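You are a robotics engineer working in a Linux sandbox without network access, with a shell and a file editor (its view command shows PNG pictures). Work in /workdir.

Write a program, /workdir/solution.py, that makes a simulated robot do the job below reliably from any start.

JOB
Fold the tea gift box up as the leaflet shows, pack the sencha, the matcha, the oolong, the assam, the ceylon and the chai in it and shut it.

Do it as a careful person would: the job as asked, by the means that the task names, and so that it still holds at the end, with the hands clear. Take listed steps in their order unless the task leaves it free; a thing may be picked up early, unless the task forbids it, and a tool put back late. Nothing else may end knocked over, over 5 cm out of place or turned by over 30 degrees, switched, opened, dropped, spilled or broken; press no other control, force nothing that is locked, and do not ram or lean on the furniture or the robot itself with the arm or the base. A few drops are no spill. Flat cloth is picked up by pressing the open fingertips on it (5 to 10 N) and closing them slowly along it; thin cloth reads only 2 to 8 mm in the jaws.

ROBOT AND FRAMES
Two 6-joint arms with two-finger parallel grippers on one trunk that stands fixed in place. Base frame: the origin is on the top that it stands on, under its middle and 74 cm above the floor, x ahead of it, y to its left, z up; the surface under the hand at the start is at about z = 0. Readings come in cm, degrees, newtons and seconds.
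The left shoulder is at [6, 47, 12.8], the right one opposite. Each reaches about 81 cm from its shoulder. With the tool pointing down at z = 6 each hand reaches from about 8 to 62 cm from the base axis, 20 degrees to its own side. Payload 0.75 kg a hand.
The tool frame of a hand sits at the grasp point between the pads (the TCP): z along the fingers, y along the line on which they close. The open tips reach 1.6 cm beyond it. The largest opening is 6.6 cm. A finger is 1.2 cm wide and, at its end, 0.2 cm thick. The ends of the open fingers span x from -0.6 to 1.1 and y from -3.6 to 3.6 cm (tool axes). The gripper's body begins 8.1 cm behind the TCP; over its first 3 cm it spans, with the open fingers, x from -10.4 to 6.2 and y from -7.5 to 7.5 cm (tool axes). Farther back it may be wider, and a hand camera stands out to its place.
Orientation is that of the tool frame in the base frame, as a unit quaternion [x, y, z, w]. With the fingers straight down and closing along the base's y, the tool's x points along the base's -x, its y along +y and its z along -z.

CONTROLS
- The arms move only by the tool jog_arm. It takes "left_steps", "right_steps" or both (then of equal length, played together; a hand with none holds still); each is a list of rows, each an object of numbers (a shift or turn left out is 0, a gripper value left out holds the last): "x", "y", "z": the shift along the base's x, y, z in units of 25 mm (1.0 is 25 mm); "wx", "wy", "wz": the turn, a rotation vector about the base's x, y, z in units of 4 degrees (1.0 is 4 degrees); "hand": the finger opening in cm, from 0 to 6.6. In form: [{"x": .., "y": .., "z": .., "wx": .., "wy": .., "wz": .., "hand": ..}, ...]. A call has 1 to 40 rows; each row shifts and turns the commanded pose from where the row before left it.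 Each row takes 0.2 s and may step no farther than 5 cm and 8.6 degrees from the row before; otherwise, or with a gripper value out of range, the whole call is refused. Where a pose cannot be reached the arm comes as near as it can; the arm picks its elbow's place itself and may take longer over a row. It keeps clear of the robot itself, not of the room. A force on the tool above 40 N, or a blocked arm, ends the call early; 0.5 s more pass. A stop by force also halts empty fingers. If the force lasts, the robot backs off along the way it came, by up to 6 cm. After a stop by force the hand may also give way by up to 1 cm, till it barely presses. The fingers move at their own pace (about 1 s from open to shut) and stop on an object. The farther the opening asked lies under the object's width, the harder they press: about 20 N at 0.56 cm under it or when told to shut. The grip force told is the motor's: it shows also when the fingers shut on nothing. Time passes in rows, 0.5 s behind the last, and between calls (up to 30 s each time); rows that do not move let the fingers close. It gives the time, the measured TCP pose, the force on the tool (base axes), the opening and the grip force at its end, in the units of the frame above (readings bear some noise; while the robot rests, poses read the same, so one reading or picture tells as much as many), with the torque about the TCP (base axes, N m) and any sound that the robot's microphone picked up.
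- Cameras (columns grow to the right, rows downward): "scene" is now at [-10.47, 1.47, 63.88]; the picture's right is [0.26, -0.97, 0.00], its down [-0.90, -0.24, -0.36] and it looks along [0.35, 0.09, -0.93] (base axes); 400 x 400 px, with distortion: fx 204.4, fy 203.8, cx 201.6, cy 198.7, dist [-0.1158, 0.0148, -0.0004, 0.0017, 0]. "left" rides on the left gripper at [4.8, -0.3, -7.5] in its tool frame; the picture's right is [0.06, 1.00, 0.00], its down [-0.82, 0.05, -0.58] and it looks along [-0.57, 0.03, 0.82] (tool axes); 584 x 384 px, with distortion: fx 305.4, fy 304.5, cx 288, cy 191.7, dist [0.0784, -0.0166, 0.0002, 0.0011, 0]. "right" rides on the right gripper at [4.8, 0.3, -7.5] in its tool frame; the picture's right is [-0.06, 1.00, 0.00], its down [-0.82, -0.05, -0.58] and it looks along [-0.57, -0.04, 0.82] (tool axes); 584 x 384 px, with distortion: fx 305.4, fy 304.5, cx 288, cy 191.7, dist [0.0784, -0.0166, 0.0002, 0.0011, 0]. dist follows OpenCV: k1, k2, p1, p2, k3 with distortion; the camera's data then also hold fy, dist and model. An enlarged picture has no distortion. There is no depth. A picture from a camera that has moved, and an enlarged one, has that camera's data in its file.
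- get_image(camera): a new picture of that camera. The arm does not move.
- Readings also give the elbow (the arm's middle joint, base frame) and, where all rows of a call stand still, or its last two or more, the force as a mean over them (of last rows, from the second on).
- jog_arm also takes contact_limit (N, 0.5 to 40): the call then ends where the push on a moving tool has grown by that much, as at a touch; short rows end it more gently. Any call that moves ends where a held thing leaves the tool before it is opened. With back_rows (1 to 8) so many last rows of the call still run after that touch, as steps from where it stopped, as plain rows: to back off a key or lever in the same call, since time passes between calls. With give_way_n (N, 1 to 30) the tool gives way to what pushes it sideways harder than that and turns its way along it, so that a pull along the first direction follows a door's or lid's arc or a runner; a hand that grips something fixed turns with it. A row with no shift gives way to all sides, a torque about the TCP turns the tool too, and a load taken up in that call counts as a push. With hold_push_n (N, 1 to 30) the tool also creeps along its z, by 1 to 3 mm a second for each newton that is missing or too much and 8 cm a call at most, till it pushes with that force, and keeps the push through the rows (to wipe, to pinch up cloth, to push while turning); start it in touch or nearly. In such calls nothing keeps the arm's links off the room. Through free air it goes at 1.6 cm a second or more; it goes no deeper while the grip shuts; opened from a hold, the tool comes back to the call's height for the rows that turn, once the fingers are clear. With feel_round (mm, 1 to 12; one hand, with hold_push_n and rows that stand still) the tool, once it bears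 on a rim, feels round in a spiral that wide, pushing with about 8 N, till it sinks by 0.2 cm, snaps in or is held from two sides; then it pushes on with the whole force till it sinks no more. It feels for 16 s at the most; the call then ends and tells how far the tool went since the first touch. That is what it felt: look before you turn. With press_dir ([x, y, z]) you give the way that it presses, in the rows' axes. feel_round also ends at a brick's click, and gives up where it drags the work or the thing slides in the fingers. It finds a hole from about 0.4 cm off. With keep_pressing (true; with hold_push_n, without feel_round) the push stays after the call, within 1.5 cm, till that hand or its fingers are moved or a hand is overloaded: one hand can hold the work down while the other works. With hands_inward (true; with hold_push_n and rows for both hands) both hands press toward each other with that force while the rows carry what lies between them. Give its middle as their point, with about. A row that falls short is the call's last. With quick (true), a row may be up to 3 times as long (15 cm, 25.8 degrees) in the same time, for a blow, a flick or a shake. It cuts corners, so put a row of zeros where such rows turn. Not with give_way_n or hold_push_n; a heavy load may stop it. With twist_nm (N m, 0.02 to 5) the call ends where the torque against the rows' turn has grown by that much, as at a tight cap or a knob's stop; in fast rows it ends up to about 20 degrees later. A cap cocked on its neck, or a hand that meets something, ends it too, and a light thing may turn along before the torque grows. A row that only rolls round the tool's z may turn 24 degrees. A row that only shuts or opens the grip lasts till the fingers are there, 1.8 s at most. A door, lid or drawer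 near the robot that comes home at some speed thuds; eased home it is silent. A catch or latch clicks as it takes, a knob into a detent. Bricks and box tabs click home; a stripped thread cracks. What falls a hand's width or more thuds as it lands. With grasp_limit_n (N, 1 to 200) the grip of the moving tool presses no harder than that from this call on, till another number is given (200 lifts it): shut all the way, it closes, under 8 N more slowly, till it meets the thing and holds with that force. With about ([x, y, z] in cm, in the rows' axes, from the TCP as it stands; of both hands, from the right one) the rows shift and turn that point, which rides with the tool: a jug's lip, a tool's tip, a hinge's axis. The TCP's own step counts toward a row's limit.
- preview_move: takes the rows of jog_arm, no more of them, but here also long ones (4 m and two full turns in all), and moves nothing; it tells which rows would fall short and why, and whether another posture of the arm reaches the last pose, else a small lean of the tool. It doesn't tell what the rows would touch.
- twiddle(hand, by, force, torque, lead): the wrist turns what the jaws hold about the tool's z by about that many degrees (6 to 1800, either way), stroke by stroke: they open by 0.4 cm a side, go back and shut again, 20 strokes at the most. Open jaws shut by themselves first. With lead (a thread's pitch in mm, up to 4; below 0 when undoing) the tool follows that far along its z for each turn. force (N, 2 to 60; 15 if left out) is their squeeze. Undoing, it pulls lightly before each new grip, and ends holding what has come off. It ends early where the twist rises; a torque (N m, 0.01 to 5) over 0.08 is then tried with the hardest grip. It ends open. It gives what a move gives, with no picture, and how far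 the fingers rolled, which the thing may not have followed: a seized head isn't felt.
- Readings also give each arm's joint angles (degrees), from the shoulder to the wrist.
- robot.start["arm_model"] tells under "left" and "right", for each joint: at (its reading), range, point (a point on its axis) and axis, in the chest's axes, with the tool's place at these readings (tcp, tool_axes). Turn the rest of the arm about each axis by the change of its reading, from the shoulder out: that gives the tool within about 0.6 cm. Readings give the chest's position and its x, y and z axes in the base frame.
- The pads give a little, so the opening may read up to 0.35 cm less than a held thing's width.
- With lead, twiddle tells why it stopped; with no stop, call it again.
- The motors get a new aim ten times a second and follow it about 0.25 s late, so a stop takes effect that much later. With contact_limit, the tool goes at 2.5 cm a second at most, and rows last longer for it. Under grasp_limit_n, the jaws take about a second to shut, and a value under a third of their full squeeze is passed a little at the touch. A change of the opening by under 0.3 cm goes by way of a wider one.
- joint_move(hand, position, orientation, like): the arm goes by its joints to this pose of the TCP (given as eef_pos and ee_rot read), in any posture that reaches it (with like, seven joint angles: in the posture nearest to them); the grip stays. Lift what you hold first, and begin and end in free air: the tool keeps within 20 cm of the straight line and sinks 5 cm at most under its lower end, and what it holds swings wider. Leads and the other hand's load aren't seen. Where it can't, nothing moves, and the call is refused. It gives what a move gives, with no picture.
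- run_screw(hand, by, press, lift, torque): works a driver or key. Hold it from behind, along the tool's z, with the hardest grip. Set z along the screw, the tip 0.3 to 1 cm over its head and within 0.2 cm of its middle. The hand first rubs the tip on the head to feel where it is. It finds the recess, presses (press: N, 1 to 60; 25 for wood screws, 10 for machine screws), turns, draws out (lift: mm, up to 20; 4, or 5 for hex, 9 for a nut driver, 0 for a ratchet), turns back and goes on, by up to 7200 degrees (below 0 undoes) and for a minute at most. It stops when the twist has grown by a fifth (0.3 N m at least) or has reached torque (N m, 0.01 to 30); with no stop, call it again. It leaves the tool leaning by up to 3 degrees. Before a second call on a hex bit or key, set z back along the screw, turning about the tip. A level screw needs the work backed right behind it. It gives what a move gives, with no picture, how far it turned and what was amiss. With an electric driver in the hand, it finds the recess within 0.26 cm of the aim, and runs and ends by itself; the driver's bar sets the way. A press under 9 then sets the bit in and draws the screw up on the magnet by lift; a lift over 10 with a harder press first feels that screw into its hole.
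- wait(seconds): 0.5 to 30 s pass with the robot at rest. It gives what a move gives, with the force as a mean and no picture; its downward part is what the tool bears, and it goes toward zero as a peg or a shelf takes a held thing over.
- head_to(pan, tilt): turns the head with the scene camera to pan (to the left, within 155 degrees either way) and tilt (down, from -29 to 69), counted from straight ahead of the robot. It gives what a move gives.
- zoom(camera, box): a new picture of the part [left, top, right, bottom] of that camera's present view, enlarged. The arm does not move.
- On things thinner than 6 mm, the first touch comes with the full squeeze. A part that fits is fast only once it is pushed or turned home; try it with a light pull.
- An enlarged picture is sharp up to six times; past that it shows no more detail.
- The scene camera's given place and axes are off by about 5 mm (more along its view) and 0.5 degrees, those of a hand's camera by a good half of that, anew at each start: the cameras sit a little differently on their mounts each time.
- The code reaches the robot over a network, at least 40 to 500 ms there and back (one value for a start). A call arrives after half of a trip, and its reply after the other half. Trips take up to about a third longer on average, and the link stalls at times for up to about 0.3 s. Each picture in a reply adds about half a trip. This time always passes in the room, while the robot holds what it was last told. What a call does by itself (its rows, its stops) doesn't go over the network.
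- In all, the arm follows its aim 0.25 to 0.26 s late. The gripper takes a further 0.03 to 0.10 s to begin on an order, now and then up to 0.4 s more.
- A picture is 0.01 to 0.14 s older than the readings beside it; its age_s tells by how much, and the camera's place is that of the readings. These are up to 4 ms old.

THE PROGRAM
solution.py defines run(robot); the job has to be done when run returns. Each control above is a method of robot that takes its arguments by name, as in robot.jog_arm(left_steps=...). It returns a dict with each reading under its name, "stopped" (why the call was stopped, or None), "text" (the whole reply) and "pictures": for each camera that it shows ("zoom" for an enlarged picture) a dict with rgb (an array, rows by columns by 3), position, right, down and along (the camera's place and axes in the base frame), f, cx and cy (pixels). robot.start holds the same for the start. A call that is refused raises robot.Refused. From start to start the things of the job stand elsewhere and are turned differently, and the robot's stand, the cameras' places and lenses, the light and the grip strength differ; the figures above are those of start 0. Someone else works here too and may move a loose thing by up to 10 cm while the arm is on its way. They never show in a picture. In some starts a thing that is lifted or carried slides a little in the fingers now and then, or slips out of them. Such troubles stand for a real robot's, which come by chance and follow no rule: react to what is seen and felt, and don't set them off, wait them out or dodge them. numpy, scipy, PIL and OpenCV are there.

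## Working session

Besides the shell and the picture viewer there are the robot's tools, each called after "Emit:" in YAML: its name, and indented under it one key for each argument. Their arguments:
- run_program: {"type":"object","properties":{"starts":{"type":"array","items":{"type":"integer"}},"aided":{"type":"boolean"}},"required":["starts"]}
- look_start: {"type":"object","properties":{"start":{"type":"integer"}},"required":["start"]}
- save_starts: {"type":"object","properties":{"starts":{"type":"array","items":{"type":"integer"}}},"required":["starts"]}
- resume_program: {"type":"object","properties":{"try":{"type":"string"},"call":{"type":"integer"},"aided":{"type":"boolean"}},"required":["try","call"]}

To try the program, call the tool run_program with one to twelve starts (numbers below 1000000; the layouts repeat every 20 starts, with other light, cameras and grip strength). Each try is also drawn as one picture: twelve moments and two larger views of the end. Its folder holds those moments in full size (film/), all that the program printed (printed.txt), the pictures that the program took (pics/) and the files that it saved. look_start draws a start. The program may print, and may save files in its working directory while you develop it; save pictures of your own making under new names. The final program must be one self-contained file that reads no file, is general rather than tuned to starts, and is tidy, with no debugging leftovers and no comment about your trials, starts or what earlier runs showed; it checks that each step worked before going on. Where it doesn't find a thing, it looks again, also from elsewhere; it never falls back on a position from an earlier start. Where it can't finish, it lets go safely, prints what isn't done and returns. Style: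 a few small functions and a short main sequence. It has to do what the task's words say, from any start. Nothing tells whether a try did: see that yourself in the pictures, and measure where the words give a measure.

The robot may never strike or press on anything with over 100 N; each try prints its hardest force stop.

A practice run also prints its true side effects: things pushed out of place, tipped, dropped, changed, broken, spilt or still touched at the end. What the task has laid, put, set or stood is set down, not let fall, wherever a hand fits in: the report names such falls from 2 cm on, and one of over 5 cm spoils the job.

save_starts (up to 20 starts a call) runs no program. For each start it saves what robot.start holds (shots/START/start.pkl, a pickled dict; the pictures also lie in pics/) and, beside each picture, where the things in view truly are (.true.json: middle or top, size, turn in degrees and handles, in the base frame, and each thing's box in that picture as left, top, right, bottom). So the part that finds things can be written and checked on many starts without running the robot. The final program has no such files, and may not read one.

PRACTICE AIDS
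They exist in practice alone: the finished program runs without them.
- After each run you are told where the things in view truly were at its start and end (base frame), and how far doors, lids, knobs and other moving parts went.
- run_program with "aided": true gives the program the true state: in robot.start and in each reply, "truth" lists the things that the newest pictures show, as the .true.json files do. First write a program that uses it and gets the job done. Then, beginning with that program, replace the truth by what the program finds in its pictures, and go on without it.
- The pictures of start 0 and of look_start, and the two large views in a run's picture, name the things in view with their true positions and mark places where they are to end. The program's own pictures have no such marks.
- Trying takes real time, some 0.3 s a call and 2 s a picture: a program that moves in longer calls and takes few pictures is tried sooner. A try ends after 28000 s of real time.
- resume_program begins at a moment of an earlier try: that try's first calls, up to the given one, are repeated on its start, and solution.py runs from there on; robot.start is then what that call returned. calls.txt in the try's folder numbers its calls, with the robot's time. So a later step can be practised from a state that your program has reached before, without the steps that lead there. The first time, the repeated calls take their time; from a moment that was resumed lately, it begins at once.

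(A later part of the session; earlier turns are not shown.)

```bash
cd /workdir; cat job.py
```

```text
# ---------------------------------------------------------------- handling the card

OTHER = {"left": "right", "right": "left"}
FORK = 3.2  # the jaws' opening when one finger goes under the card
ANY = (-90, 180)


def arc(start, end, gap=10):
    return np.linspace(start, end, int(np.ceil(abs(end - start) / gap)) + 1)


def aside(st, hand):
    """The way of a hand to its waiting place, where it hides nothing."""
    return st.over(hand, st.finger(hand, np.array([24, 5 + 29 * SIDE[hand], 12]), 15, 30))


def park(st):
    st.move({hand: aside(st, hand) for hand in SIDE})


def let_go(st, hand, at=None, back=4.5, opening=2.6):
    at = st.arms[hand].goal if at is None else at
    return [Leg(at, width=opening)] * 3 + [Leg(pose(-back * at[:3, 2]) @ at, step=2)]


def back_off(st, first):
    """Takes the hands off the card, one after the other, wherever they are."""
    for hand in (first, OTHER[first]):
        with suppress(Failure):
            st.move({hand: let_go(st, hand, back=7.5, opening=np.clip(st.arms[hand].width + 2, FORK, OPEN))})
    park(st)
    for hand in SIDE:
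        st.renew_aim(hand)


def repeat(st, step, hand, wanted):
    """Does a step till a look finds these panels within their wanted angles."""
    for _ in range(3):
        try:
            step(st, hand)
        except Failure:
            back_off(st, hand)
        st.look(wanted, moved=0.7)
        if all(low <= st.box[panel] <= high for panel, (low, high) in wanted.items()):
            return
    raise Failure(f"the {next(iter(wanted))} panel won't fold")


def hold_down(st, hand, x, y, ways=None, force=20, tilt=25):
    """Pins the card to the table with the shut fingers, while the other hand goes its way."""
    arm = st.arms[hand]
    down = st.finger(hand, st.spot(hand, x, y, CARD), tilt, 35, -12)
    if arm.push.any() and np.linalg.norm(between(arm.goal, down)[:3]) < 1.5:
        return st.move(ways or {})
    way = st.over(hand, pose(1.2 * UP) @ down, width=0) + [Leg(down, step=0.6), Leg(down, -0.55 * force * UP)]
    st.move({hand: way, **(ways or {})})
    missing = force - arm.force[2]
    if missing > 4:
        st.move({hand: [Leg(down, arm.push - 0.6 * missing * UP)]})


def fork(st, hand, point, tilt=45, swing=32):
    """The pose of a leaning hand with its lower fingertip at the point."""
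    return st.finger(hand, point, tilt, swing, offset=np.copysign(FORK / 2, tilt))


def behind(at, frame, depth):
    """Sets the shut fingers against the back of a panel whose edge they pass by that depth."""
    hull = [(x + slope * d, y * (0.2 + 0.42 * d), TIP[2] - d)
            for x, slope in ((-0.1, -0.32), (0.88, 0.17)) for y in (1, -1) for d in (0, depth)]
    return pose(-carry(np.linalg.inv(frame) @ at, hull)[:, 2].max() * frame[:3, 2]) @ at


def grip_pose(st, hand, panel, spot, inward, twist=45, **angles):
    """The pose of a hand whose fingers point `inward` over a panel's edge and end at the spot (both in the flat blank).

    Of its two ways round, it is the one nearer to that twist."""
    frame = st.frame(panel, **angles)
    jaws = turn(UP, st.box["yaw"] - SIDE[hand] * twist)[:, 1]
    return hand_pose(carry(frame, (*spot, CARD / 2)), frame[:3, :3] @ (*inward, 0), frame[:3, 2] * np.sign(frame[:3, 2] @ jaws))


def pinch(st, hand, grip, ways=None, opening=3.6):
    way = st.over(hand, pose(-4 * grip[:3, 2]) @ grip, width=opening) + [Leg(grip, step=1.2)]
    st.move({hand: way, **(ways or {})}, free=True)
    st.move({hand: [Leg(grip, width=0)] * 3})


def pinch_side(st, hand, x=0):
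    """Takes hold of a standing side from above, while the other hand goes aside."""
    grip = grip_pose(st, hand, f"{hand} side", (x, SIDE[hand] * 10.5), (-0.1 * x, -SIDE[hand]))
    pinch(st, hand, grip, {OTHER[hand]: aside(st, OTHER[hand])})


def bending(st, hand, panel, stages):
    """The way of a hand that holds a panel and takes it through these stages, each a set of creases' angles."""
    held = np.linalg.inv(st.frame(panel)) @ st.arms[hand].goal
    return [Leg(st.frame(panel, **angles) @ held, step=1) for angles in stages]


def swung(st, hand, point, axis, angle):
    """The way of a hand that swings what it holds about a line, given in the box's axes."""
    line = carry(st.frame(), point), st.frame()[:3, :3] @ axis
    return [Leg(turn_about(*line, a) @ st.arms[hand].goal, step=1.5) for a in arc(0, angle, 6)]


def slip_under(st, hand, under, lift, width=FORK):
    """The other hand lifts the card along the way `lift`, and lowers it again once this finger is under it."""
    other = OTHER[hand]
    before = pose(-4 * under[:3, 2] * (1, 1, 0.4)) @ under
    st.move({other: lift, hand: st.over(hand, before, 7, width)})
    st.settle(hand, 0.25)
    st.move({hand: [Leg(under, step=0.8)]})
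    st.move({other: lift[::-1]})


def fold_over(st, hand, panel, spot, most, force=0, swing=32, tilts=(45, 25, 20), first=None):
    """The finger at this spot under a panel presses it over that far and holds it; it springs back by a good third.

    With `first` (an x and a swing) the finger starts elsewhere, and slides to the spot once the panel is up."""
    way, last = [], (spot[0], swing)
    for angle in arc(max(12, st.box[panel] - 5), most):
        x, swing = (np.interp(angle, (50, 85), ends) for ends in zip(first or last, last))
        frame = st.frame(panel, **{panel: angle})
        at = fork(st, hand, carry(frame, (x, SIDE[hand] * spot[1], -0.25)), np.interp(angle, (45, 100, 160), tilts), swing)
        way.append(Leg(at, step=0.7, width=FORK))
    st.move({hand: way + [Leg(at, force * frame[:3, 2])] * 14})
    if PEEKS: st.box_view(); trace(st, 'held', [hand])
    st.move({hand: [Leg(pose(-at[:3, 2] * (7, 7, 4.8)) @ at, step=1.2)]})


# ---------------------------------------------------------------- the sides and their ears


def get_ready(st):
    """Finds the blank, and learns from it how the cameras and the arms truly stand."""
    st.box.update(find_blank(st.overview))
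    st.move({hand: [Leg(st.finger(hand, st.spot(hand, -3, 18, 14), 10, 15))] for hand in SIDE}, free=True)
    loose, spread = {"x": 0.7, "y": 0.7, "yaw": 2.0}, np.diag([0.01, 0.01, 0.8, 0.01, 0.01, 0.01]) ** 2
    st.box, st.scene_shift, _, _ = fit_box(st.box_view(), st.box, loose, spread)
    st.flat = st.frame()
    for x, y, z, tilt, swing, twist in ((-6, 11, 10, 10, 15, 15), (-4, 11, 6, 15, 40, 75), (-3, 11, 5, 35, 30, 20)):
        st.move({hand: [Leg(st.finger(hand, st.spot(hand, x, y, z), tilt, swing, twist))] for hand in SIDE}, free=True)
        for hand in SIDE:
            st.calibrate(hand)


def pin_floor(st, hand, ways=None):
    hold_down(st, hand, 3.5, 2.6, ways, 27)


def beside_ear(st, hand):
    return fork(st, hand, st.spot(hand, 11.8, 13.8, 1.5), swing=45)


def lift_ear(st, hand):
    """Bends a back ear off the table by the friction of a fingertip that pushes on its edge."""
    s, side, ear = SIDE[hand], f"{hand} side", f"{hand} back ear"
    edge, out = np.array([10.5, s * 11.86, 0]), unit([1, s * 1.85, 0])

    def at(point):
        return st.finger(hand, point, 20, 28.4, offset=OPEN / 2)

    floor = st.frame()
    pin_floor(st, OTHER[hand], {hand: st.over(hand, at(carry(floor, edge + 0.5 * out + UP)), width=OPEN)})
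    st.calibrate(hand)
    st.move({hand: [Leg(at(carry(floor, edge + 0.45 * out - 0.1 * UP)), step=0.3)]})
    edge[2] = np.clip(st.arms[hand].tip(s * OPEN / 2)[2], -0.1, 0.3) + 0.05  # a tip pressed on the table would jam
    st.move({hand: [Leg(at(carry(floor, edge + 0.35 * out)), step=0.3),
                    Leg(at(carry(floor, edge - 0.1 * out)), -floor[:3, :3] @ out * 8, 0.3)]})
    touch = carry(np.linalg.inv(floor), st.arms[hand].tip(s * OPEN / 2))
    frames = [st.frame(ear, **{side: a, ear: b}) for a, b in ((0, 0), (6, 16), (7, 30), (7, 42))]
    force = 23 if st.box[ear] < 3 else 12
    st.move({hand: [Leg(at(carry(f, touch + 0.2 * UP) - 0.2 * UP), -force * f[:3, :3] @ out, 0.25) for f in frames]})
    st.move({hand: [Leg(pose(floor[:3, :3] @ out * 1.5) @ st.arms[hand].goal, step=0.5),
                    Leg(beside_ear(st, hand), width=FORK)]}, free=True)
    st.box[ear] = 15


def wedge_side(st, hand):
    """Slides a fingertip under a raised ear to the side's corner, and bends the side up from there."""
    if st.box[f"{hand} back ear"] < 6:
        repeat(st, lift_ear, hand, {f"{hand} back ear": (6, 60)})
    pin_floor(st, OTHER[hand], {hand: st.over(hand, beside_ear(st, hand), width=FORK)})
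    st.calibrate(hand)
    path = ((10.9, 12.9, 0.1), (9.4, 11.6, 0.05), (5.8, 11.5, 0.1))
    st.move({hand: [Leg(fork(st, hand, st.spot(hand, *point), swing=45), step=0.5) for point in path]})
    fold_over(st, hand, f"{hand} side", (1.5, 11.45), 95, first=(5.3, 45))
    st.box[f"{hand} side"] = 45


def straighten_ear(st, hand):
    ear, side = f"{hand} back ear", f"{hand} side"
    pin_floor(st, OTHER[hand])
    pinch(st, hand, grip_pose(st, hand, ear, (9.2, SIDE[hand] * 10.7), (0, -SIDE[hand]), 0))
    way = bending(st, hand, ear, [{side: a, ear: b} for a, b in ((70, 5), (86, 0), *[(86, -22)] * 4, (70, 0))])
    st.move({hand: way + let_go(st, hand, way[-1].pose)})
    st.box[ear] = 0


def fold_side(st, hand):
    """Gets a finger under a side that is off the table, and presses it over on the floor."""
    side = f"{hand} side"
    pin_floor(st, OTHER[hand])
    st.look([side])
    _, y, z = carry(np.linalg.inv(st.frame()) @ st.frame(side), (0, SIDE[hand] * 12.5, 0))
    y, z = abs(y), max(z - 1.1, 0.55)
    outside = fork(st, hand, st.spot(hand, 1, y + 1.8, z))
    st.move({hand: st.over(hand, pose(2 * UP) @ outside, 5, FORK) + [Leg(outside, step=1.5)]}, free=True)
    st.settle(hand, 0.2)
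    st.move({hand: [Leg(fork(st, hand, st.spot(hand, 1, y - 0.4, z)), step=0.7)]})
    fold_over(st, hand, side, (1, 11.55), 151, 6)
    st.move({hand: aside(st, hand)})
    st.box.update({side: 82, f"{hand} front ear": -7, f"{hand} back ear": -7})


def shift_box(st, hand, back):
    """Slides the box, by the side that the hand holds, clear of the trunk and that far back from the leaflet."""
    def drawn_back(frame):
        flap = carry(np.linalg.inv(st.flat) @ frame, [(27, 6, 0), (27, -6, 0)])[:, 0].max()
        return pose((27 - back - flap, 0, 0)) @ frame

    y, yaw = 16.2, -15
    held = np.linalg.inv(st.frame()) @ st.arms[hand].goal
    frames = [drawn_back(st.frame(y=st.box["y"] + t * (y - st.box["y"]), yaw=st.box["yaw"] + t * (yaw - st.box["yaw"])))
              for t in (0, 0.5, 1)]
    st.move({hand: [Leg(frame @ held, step=1.2) for frame in frames]})
    st.box.update(x=frames[-1][0, 3], y=y, yaw=yaw)


def seesaw(st, hand):
    """Pins a flat side to the table while the other hand swings the floor up, so that it stands up a little after."""
    other = OTHER[hand]
    pinch_side(st, other)
    shift_box(st, other, 1.7)
    st.look(moved=0.7)
    hold_down(st, hand, 0, 9.8, tilt=37)
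    way = swung(st, other, (0, SIDE[hand] * 8.15, CARD / 2), (SIDE[other], 0, 0), 46)
    st.move({other: way + way[-1:] * 6})
    st.move({hand: [Leg(pose(UP * 1.2) @ st.arms[hand].goal), Leg(fork(st, hand, st.spot(hand, 4.5, 15, 3.5)), width=FORK)]})
    st.move({other: way[::-1]})
    st.box[f"{hand} side"] = 19
    st.look([f"{hand} side"], moved=0.7)
    shift_box(st, other, 1.4)
    st.move({other: let_go(st, other)})


def fold_front_ear(st, hand):
    """Pinches a front ear from above and twists it in, well past the square."""
    ear, side = f"{hand} front ear", f"{hand} side"
    hold_down(st, OTHER[hand], 14, 4)
    st.look([side, ear])
    st.move({hand: st.over(hand, st.finger(hand, st.spot(hand, -8, 8.3, 7.5), 10, 90, 179))}, free=True)
    st.box[side] = min(st.box[side] + 8, 88)
    pinch(st, hand, grip_pose(st, hand, ear, (-9.2, SIDE[hand] * 10.7), (-0.17, -SIDE[hand]), 180 - st.box[ear]))
    way = bending(st, hand, ear, [{side: 88, ear: a} for a in (*arc(st.box[ear], 150, 14), *[150] * 8, *arc(150, 92, 14))])
    st.move({hand: way + let_go(st, hand, way[-1].pose)})
    st.move({hand: aside(st, hand)})
    st.box.update({side: 80, ear: 83})


def sweep_back_ear(st, hand):
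    """Pushes a back ear round till it lies against its side; it springs back to the square."""
    ear = f"{hand} back ear"
    frames = [st.frame(ear, **{ear: angle}) for angle in arc(-50, 176, 12)]
    way = [Leg(behind(st.finger(hand, carry(f, (9.4, SIDE[hand] * 10.6, 0)), 12, 30), f, 1.8), step=0.9) for f in frames]
    hold_down(st, OTHER[hand], 0, 3, {hand: st.over(hand, pose(3 * UP) @ way[0].pose, width=0)})
    st.settle(hand, 0.2)
    st.move({hand: way + way[-1:] * 8 + way[:-5:-1] + [Leg(pose(4.5 * UP) @ way[-4].pose, step=1.5)]})
    park(st)
    st.box[ear] = 94


# ---------------------------------------------------------------- the front wall


def raise_front(st, hand):
    """Raises the front wall, and creases the rim above it by a twist of the pinched inner wall."""
    other = OTHER[hand]
    pinch_side(st, other)
    lift = [Leg(pose(st.frame()[:3, :3] @ (0, SIDE[hand] * z ** 2 / 30, z)) @ st.arms[other].goal, step=1.2)
            for z in (0, 1.2, 2.4, 3.6)]
    slip_under(st, hand, fork(st, hand, st.spot(hand, -15.2, 1.5, 0.4), -45, 90), lift)
    st.move({other: let_go(st, other)})
    hold_down(st, other, 8.5, 4)
    way = []
    for angle in arc(10, 90):
        point = carry(st.frame("front", front=angle), (np.interp(angle, (60, 90), (-14.8, -13)), SIDE[hand] * 0.8, -0.1))
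        way.append(Leg(fork(st, hand, point, np.interp(angle, (45, 90), (-45, -8)), 90), step=0.8))
    st.move({hand: way})
    grips = [pose(slack * UP) @ grip_pose(st, hand, "rim", (-11.25, SIDE[hand] * 0.8), (1, 0), 90, front=a, rim=b)
             for a, b, slack in ((88, 0, 0), (92, 28, 0.1), (75, 40, 0.3), (55, 56, 0.3), (30, 82, 0.3), (45, 50, 0.3))]
    st.move({hand: [Leg(pose(st.frame()[:3, 0] * 1.2) @ grips[0], step=0.8), Leg(grips[0], step=0.4, width=0)] + [Leg(grips[0])] * 3})
    way = [Leg(grip, step=0.6) for grip in grips]
    st.move({hand: way[:-1] + way[-2:-1] * 8 + way[-1:] + let_go(st, hand, grips[-1], 7.5)})
    st.move({hand: aside(st, hand)})
    st.box.update(front=43, rim=37)


def across_wall(st, hand, x, z, tilt, lean=20, offset=0.0):
    """The pose of a hand whose jaws lie across the front wall; it leans along the wall toward its own side."""
    tip = st.spot(hand, x, 4.4, z)
    return turn_about(tip, st.frame()[:3, 0], -SIDE[hand] * lean) @ st.finger(hand, tip, tilt, 90, offset=offset)


def astride(st, hand, front, roll, height=None):
    """The hand with one fingertip on the inner wall as it rolls over, the other at that height on the front wall."""
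    frame = np.linalg.inv(st.frame()) @ st.frame("inner", front=front, rim=min(roll, 96), inner=max(roll - 96, 0))
    inner = carry(frame, (-15.35, 0, -0.1))
    outer = inner - (3.4, 0, 2.8) if height is None else np.array([-6.8, 0, height])
    (x, _, z), (dx, _, dz) = outer, inner - outer
    width = np.hypot(dx, dz)
    at = across_wall(st, hand, x, z, -np.degrees(np.arctan2(dz, dx)), np.interp(roll, (80, 150), (0, 20)), -width / 2)
< truncated lines 316-334 >
..., z, tilt), step=0.3, width=0)
               for x, tilt in ((-5.8, 10), (-6.1, 2), (-6.3, -rock), (-6.3, -rock), (-6.3, 0))]
        st.move({hand: way + way[-1:] * 2})  # rocking lifts the tabs over the floor
        if arm.width < 1.15:
            return lock_front(st, hand)
        st.move({hand: [Leg(arm.goal, width=2.8)] * 2 + [astride(st, hand, 90, 150, 2.0)]})
    raise Failure("the inner wall doesn't come down")


def lock_front(st, hand):
    """The other hand presses on the rim while this one loosens and renews its grip, till the tabs click home."""
    shut, other = st.arms[hand].goal, OTHER[hand]
    st.box.update({name: 90 for name in NAMES if name in ("front", "rim", "inner") or name.endswith(("side", "front ear"))})
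    st.move({other: let_go(st, other)})
    st.move({other: aside(st, other)})
    for force in (16, 20, 24):
        if st.clicks < 2:
            st.look(moved=0.5)
            press = st.finger(other, st.spot(hand, -6.2, -4.5, 4.7), 35, 38)
            st.move({other: st.over(other, pose(1.8 * UP) @ press, 8, 0)}, free=True)
            st.settle(other)
            st.move({other: [Leg(press, -force * UP, 0.5)]})
            st.move({hand: [Leg(shut, width=1.3)] * 4 + [Leg(shut, width=0)] * 4})
            st.move({other: [Leg(pose(4 * UP) @ press)]})
            st.move({other: aside(st, other)})
    if not st.clicks:
        raise Failure("the tabs don't click home")
    st.move({hand: let_go(st, hand)})
    st.move({hand: aside(st, hand)})


# ---------------------------------------------------------------- the back wall and the lid


def pushing_lid(st, hand, y, stages):
    """The way of a hand that pushes the lid from behind, that far from its middle; a stage gives its two creases' angles."""
    way = []
    for back, lid in stages:
        frame = st.frame("lid", back=back, lid=lid)
        spot = carry(frame, (np.interp(lid, (0, 45), (17.5, 19.5)), SIDE[hand] * y, 0))
        at = st.finger(hand, spot, np.interp(back + lid, (70, 160), (50, 25)), 22)
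        way.append(Leg(behind(at, frame, 2.4), frame[:3, 2] * np.interp(back, (20, 90), (0, 2)), 1.2))
    return way


def raise_back(st, hand):
    """Tips the box to get under the lid, and raises the back wall by it; then slides the box to where both hands reach."""
    other = OTHER[hand]
    grip = grip_pose(st, other, f"{other} front ear", (-9.6, SIDE[other] * 10.8), (-0.36, -SIDE[other]), 90)
    pinch(st, other, grip, {hand: aside(st, hand)})
    way = pushing_lid(st, hand, 9.6, [(back, 0) for back in arc(18, 98)])
    slip_under(st, hand, way[0].pose, swung(st, other, (-6.8, 0, 0), (0, -1, 0), 15), 0)
    st.move({hand: way + way[-1:] * 8 + way[:0:-1] + [Leg(pose(st.frame()[:3, 1] * 5 * SIDE[hand]) @ way[1].pose)]})
    place = {"x": 13.4, "y": 10, "yaw": -5}
    way = bending(st, other, "floor", [place])
    st.move({other: way + let_go(st, other, way[-1].pose)})
    park(st)
    st.box.update(place, back=37)


def fold_flap(st, hand):
    """Twists the flap up while laying the lid down, and presses it over. Left short of the square, it wedges the lid shut."""
    hold_down(st, OTHER[hand], 1, 2.6)
    pinch(st, hand, grip_pose(st, hand, "flap", (25.3, SIDE[hand] * 4), (-1, -SIDE[hand] * 0.4), 90))
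    stages = [{"back": t * st.box["back"], "lid": 0, "flap": 100 * (1 - t)} for t in np.linspace(1, 0, 8)]
    st.move({hand: bending(st, hand, "flap", stages)})
    st.box.update(stages[-1])
    hold_down(st, OTHER[hand], 12.6, 6.2, tilt=35)
    fold_over(st, hand, "flap", (26, 4), 160, 0, 90, (5, 5, 20))
    park(st)
    st.box.update(back=14, flap=77)


def fold_wing(st, hand):
    """A finger goes under the wing; the other hand pins the lid, and the wing is pressed over on it."""
    wing = f"{hand} wing"
    outside, under = (fork(st, hand, st.spot(hand, 16.8, y, 0.5)) for y in (12.8, 10.4))
    st.move({hand: st.over(hand, outside, width=FORK)}, free=True)
    st.settle(hand, 0.2)
    st.move({hand: [Leg(under, step=0.8)]})
    hold_down(st, OTHER[hand], 15, 3)
    st.box["back"] = 0
    fold_over(st, hand, wing, (16.8, 10.35), 174, 5)
    park(st)
    st.box.update({"back": 14, wing: 89})


def astride_lid(st, hand, lid, width=5.9, raised=0, push=(0, 0, 0)):
    """The hand with one fingertip on the lid and the other behind the back wall, or that many degrees above it."""
    s, floor = SIDE[hand], st.frame()
    tip = carry(st.frame("lid", back=90, lid=lid), (np.interp(lid, (58, 90), (15.9, 16.45)), s * 1.5, -0.15))
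    jaws = turn(floor[:3, 1], -raised) @ unit(st.spot(hand, 6.8, 1.5, 3.2) - tip)
    at = hand_pose(tip, np.cross(jaws, -floor[:3, 1]) - 0.4 * s * floor[:3, 1], s * jaws, -s * width / 2)
    return Leg(at, floor[:3, :3] @ push, 0.7, width)


def on_flap(st, hand, lid, flap, depth):
    """The shut fingers against the flap, that far from its crease."""
    frame = st.frame("flap", back=90, lid=lid, flap=flap)
    at = st.finger(hand, carry(frame, (23.4 + depth, SIDE[hand] * 1.0, 0)), 48, -80, 10)
    return Leg(behind(at, frame, 0), step=0.6)


def lid_lag(st, hand, lid):
    """By how many degrees the hand astride the lid leaves it short of that angle."""
    arm = st.arms[hand]
    return -np.degrees((arm.tip() - carry(arm.goal, TIP)) @ st.frame("lid", back=90, lid=lid)[:3, 2] / 5)


def bring_lid_over(st, hand):
    """Pushes the lid over till its wings are in, while the other hand pins the front wall; ends astride it."""
    other = OTHER[hand]
    back, lid = max(st.box["back"] - 8, 17), np.clip(st.box["lid"] - 8, 0, 45)
    stages = [(b, lid) for b in arc(back + 9, 90)] + [(90, angle) for angle in arc(lid, 58)]
    beside, under = (pushing_lid(st, hand, y, [(back, lid)])[0] for y in (10, 6.8))
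    pin = st.finger(other, st.spot(other, -5.8, 3.5, 5.13), 42, -80, 10)
    st.move({other: st.over(other, pose(1.2 * UP) @ pin, width=0), hand: st.over(hand, beside.pose, width=0)}, free=True)
    st.settle(hand, 0.25)
    st.settle(other)
    st.move({other: [Leg(pin, step=0.6), Leg(pin, -12 * UP)]})
    st.move({hand: [under] + pushing_lid(st, hand, 6, stages)})
    if PEEKS: st.box_view(); trace(st, 'over')
    st.move({hand: [astride_lid(st, hand, 58, width, 22) for width in np.linspace(0, 5.9, 9)] + [astride_lid(st, hand, 62)]})
    if PEEKS: st.box_view(); trace(st, f'astride {lid_lag(st, hand, 62):.0f}')
    if abs(lid_lag(st, hand, 62)) > 14:
        raise Failure("the lid catches on a wall")


def shut_lid(st, hand):
    """One hand lowers the lid and backs the box, while the other tucks the flap in."""
    other, flap = OTHER[hand], st.box["flap"]
    bring_lid_over(st, hand)
    lag, pin = lid_lag(st, hand, 62), st.arms[other].goal
    st.move({other: [Leg(pose(-6 * pin[:3, 2]) @ pin, step=1.5), on_flap(st, other, 62, flap - 35, 2.9)]}, free=True)
    st.settle(other, 0.2)
    st.move({hand: [astride_lid(st, hand, 62 + lag, push=(-1, 0, 0))]})
    if PEEKS: st.box_view(); trace(st, 'before flap')
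    st.move({other: [on_flap(st, other, 62, flap - 15, 2.9), on_flap(st, other, 62, 135, 2.3)]})
    if PEEKS: st.box_view(); trace(st, 'flap pushed')
    lids = arc(62, 77, 3)
    st.move({other: [on_flap(st, other, lid, 135, np.interp(lid, (62, 77), (2.3, 1.8))) for lid in lids],
             hand: [astride_lid(st, hand, lid + lag, push=(-1, 0, 0)) for lid in lids]})
    st.move({other: [on_flap(st, other, 77, 105, 1.6)], hand: [astride_lid(st, hand, 82 + lag, push=(-1, 0, 0))]})
    st.move({other: [Leg(pose(-4 * pin[:3, 2]) @ st.arms[other].goal, step=1)], hand: [astride_lid(st, hand, 82 + lag)]})
    if PEEKS: st.box_view(); trace(st, 'tucked')
    st.move({hand: [astride_lid(st, hand, 90 + lag)] + [astride_lid(st, hand, 90 + lag, push=(0, 0, -6))] * 12})
    st.move({hand: [astride_lid(st, hand, 84, raised=14), Leg(pose(4 * UP) @ st.arms[hand].goal, step=1)]})
    park(st)
    st.box.update(back=90, lid=90, flap=90)


# ---------------------------------------------------------------- packing

PLACES = [(x, y) for y in (4.5, 0, -4.5) for x in (-2.15, 2.45)]
WALLS = [(x, y, 0) for x in np.linspace(-6, 6.3, 13) for y in (8.15, -8.15)] + [
    (x, y, 0) for x in (-6, 6.3) for y in np.linspace(-8, 8, 17)]


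def survey(st):
    """Looks where the box and the tins are."""
    park(st)
    st.look(["back"])
    middle, reach = np.array([15, 8, 0]), 32
    view = st.scene_view(middle + reach * np.array([[-0.6, -1, 0], [-0.6, 1, 0], [0.6, -1, 0], [0.6, 1, 0]]))
    return name_tins(find_discs(view, middle, reach)[:14])


def is_packed(st, foot):
    return np.linalg.norm(carry(np.linalg.inv(st.frame()), foot)[:2] - PLACES, axis=1).min() < 1.1


def room(st, points, others):
    """How far each point is from the nearest of the other tins."""
    return np.min([np.full(len(points), 9.0)] + [np.linalg.norm(points[:, :2] - foot[:2], axis=1) - TIN_WIDTH / 2 for foot in others], 0)


def free_place(st, hand, others):
    """Where the next tin is to stand: the free place nearest to the hand's side, a little off it if neighbours crowd it."""
    places = carry(st.frame(), [(x, SIDE[hand] * y, CARD) for x, y in PLACES])
    place = places[np.argmax(np.minimum(room(st, places, others), 1))]
    shifts = np.array([(x, y, 0) for x in np.linspace(-0.6, 0.6, 7) for y in np.linspace(-0.6, 0.6, 7)])
    merit = np.minimum(room(st, place + shifts, others), 2.6) - 0.3 * np.linalg.norm(shifts, axis=1)
    return place + shifts[merit.argmax()]


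def over_tin(st, hand, foot, twist=45):
    """The pose of the upright hand at a tin that stands on that point."""
    return st.finger(hand, foot + 0.65 * UP, 0, 0, twist)


def roomy_grip(st, hand, foot, others):
    """The twist and the opening that keep the fingers best clear of the tin's neighbours and of the walls."""
    def merit(choice):
        twist, opening = choice
        fingers = carry(over_tin(st, hand, foot, twist), [(x, s * (opening / 2 + 0.6), 0) for x in (-0.5, 1.1) for s in (1, -1)])
        to_walls = np.linalg.norm(fingers[:, None, :2] - carry(st.frame(), WALLS)[:, :2], axis=2).min() - 0.9
        return min(room(st, fingers, others).min(), to_walls, (opening - TIN_WIDTH) / 2) - abs(twist - 45) / 1000

    def in_reach(twist):
        grip = over_tin(st, hand, foot, twist)
        return st.can_reach(hand, [pose(shift) @ grip for shift in ((0, 0, 6), (0.5, 0.5, 3), (-0.5, 0.5, 0), (0, -0.6, 0))])

    choices = [max(((twist, opening) for opening in (4.6, 5.1, 5.6)), key=merit) for twist in range(-30, 121, 15)]
    for twist, opening in sorted(choices, key=merit, reverse=True):
        if in_reach(twist):
            return twist, opening
    raise Failure("the tin is out of reach")


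def off_trunk(at):
    """A pose moved ahead to where the hand can turn freely."""
    return pose((max(0, 11 - at[0, 3]), 0, 0)) @ at


def pick_tin(st, hand, foot, others):
    """Takes hold of the tin that the hand's camera finds near that point."""
    arm = st.arms[hand]
    twist, opening = roomy_grip(st, hand, foot, others)
    grip = over_tin(st, hand, foot, twist)
    way = st.over(hand, off_trunk(pose(7 * UP) @ grip), 8, opening) + [Leg(pose(z * UP) @ grip) for z in (7, 3)]
    st.move({hand: way}, free=True)
    near = [seen for roundness, seen, _ in find_discs(st.hand_view(hand), foot, 5, foot[2] + TIN_HEIGHT)
            if roundness > 0.35 and np.linalg.norm(seen - foot) < 1.8]
    if not near:
        raise Failure("the tin is gone")
    grip = over_tin(st, hand, near[0], twist)
    st.move({hand: [Leg(grip, step=1.2)]}, free=True)
    st.move({hand: [Leg(grip, width=0)] * 3})
    if not 3.2 < arm.width < 4.1:
        raise Failure("the tin isn't in the jaws")


def set_tin_down(st, hand, place):
    """Carries the tin over the wall and lowers it; where it meets a neighbour, it tries a little beside."""
    arm = st.arms[hand]
    lifted = pose((6.3 - arm.tip()[2] + 0.65) * UP) @ arm.goal
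    st.move({hand: [Leg(lifted, step=2), Leg(off_trunk(lifted))]}, free=True, laden=True)
    st.move({hand: st.over(hand, pose(6 * UP) @ over_tin(st, hand, place), 0)}, free=True, laden=True)
    for shift in ((0, 0, 0), (0, 0.5, 0), (0, -0.5, 0), (0.5, 0, 0), (-0.5, 0, 0)):
        down = over_tin(st, hand, place + shift)
        st.move({hand: [Leg(pose(2.7 * UP) @ down, step=1.2)]}, free=True, laden=True)
        st.settle(hand, 0.2)
        st.move({hand: [Leg(pose(0.6 * UP) @ down, step=1), Leg(down, -3 * UP, 0.3)]}, laden=True)
        if arm.tool[2, 3] - down[2, 3] < 1.15:
            return
        st.move({hand: [Leg(pose(2.7 * UP) @ arm.goal, step=1.2)]}, laden=True)
    raise Failure("the tin finds no room")


def pack_tin(st, name, tins):
    """Packs a tin, and takes it up again till it is set down well. Gives where the tins are after that."""
    for _ in range(5):
        set_down = False
        if name in tins:
            hand = "left" if tins[name][1] > 3 else "right"
            arm, others = st.arms[hand], [foot for other, foot in tins.items() if other != name]
            try:
                pick_tin(st, hand, tins[name], others)
                set_tin_down(st, hand, free_place(st, hand, others))
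                st.move({hand: let_go(st, hand, back=6, opening=TIN_WIDTH + 0.6)})
                set_down = True
            except Failure:
                back_off(st, hand)
        tins = survey(st)
        if set_down and name in tins and is_packed(st, tins[name]):
            return tins
    raise Failure(f"the {name} can't be packed")


# ---------------------------------------------------------------- the job


def fold_sides(st):
    ears = {hand: {f"{hand} front ear": ANY, f"{hand} back ear": ANY} for hand in SIDE}
    repeat(st, wedge_side, "left", {"left side": (20, 100), "left back ear": ANY})
    repeat(st, straighten_ear, "left", {"left back ear": (-25, 10), "left side": ANY})
    repeat(st, fold_side, "left", {"left side": (72, 110), **ears["left"]})
    repeat(st, seesaw, "right", {"right side": (12, 100)})
    repeat(st, fold_side, "right", {"right side": (72, 110), **ears["right"]})


def fold_front(st):
    for hand in ("right", "left"):
        repeat(st, fold_front_ear, hand, {f"{hand} front ear": (70, 110), f"{hand} side": ANY})
    repeat(st, raise_front, "left", {"front": (25, 95), "rim": ANY})
    repeat(st, roll_front, "left", {"front": (80, 100), "rim": ANY, "inner": ANY})


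def fold_back(st):
    for hand in ("right", "left"):
        repeat(st, sweep_back_ear, hand, {f"{hand} back ear": (85, 115)})
    repeat(st, raise_back, "right", {"back": (18, 90), "lid": ANY})
    repeat(st, fold_flap, "left", {"flap": (69, 88), "back": ANY})
    for hand in ("right", "left"):
        repeat(st, fold_wing, hand, {f"{hand} wing": (85, 110), "back": ANY})


def pack_tins(st):
    tins = survey(st)
    for name in LID_TINTS:
        tins = pack_tin(st, name, tins)


def shut_box(st):
    repeat(st, shut_lid, "right", {"lid": (85, 100), "back": (83, 100), "flap": ANY})
```

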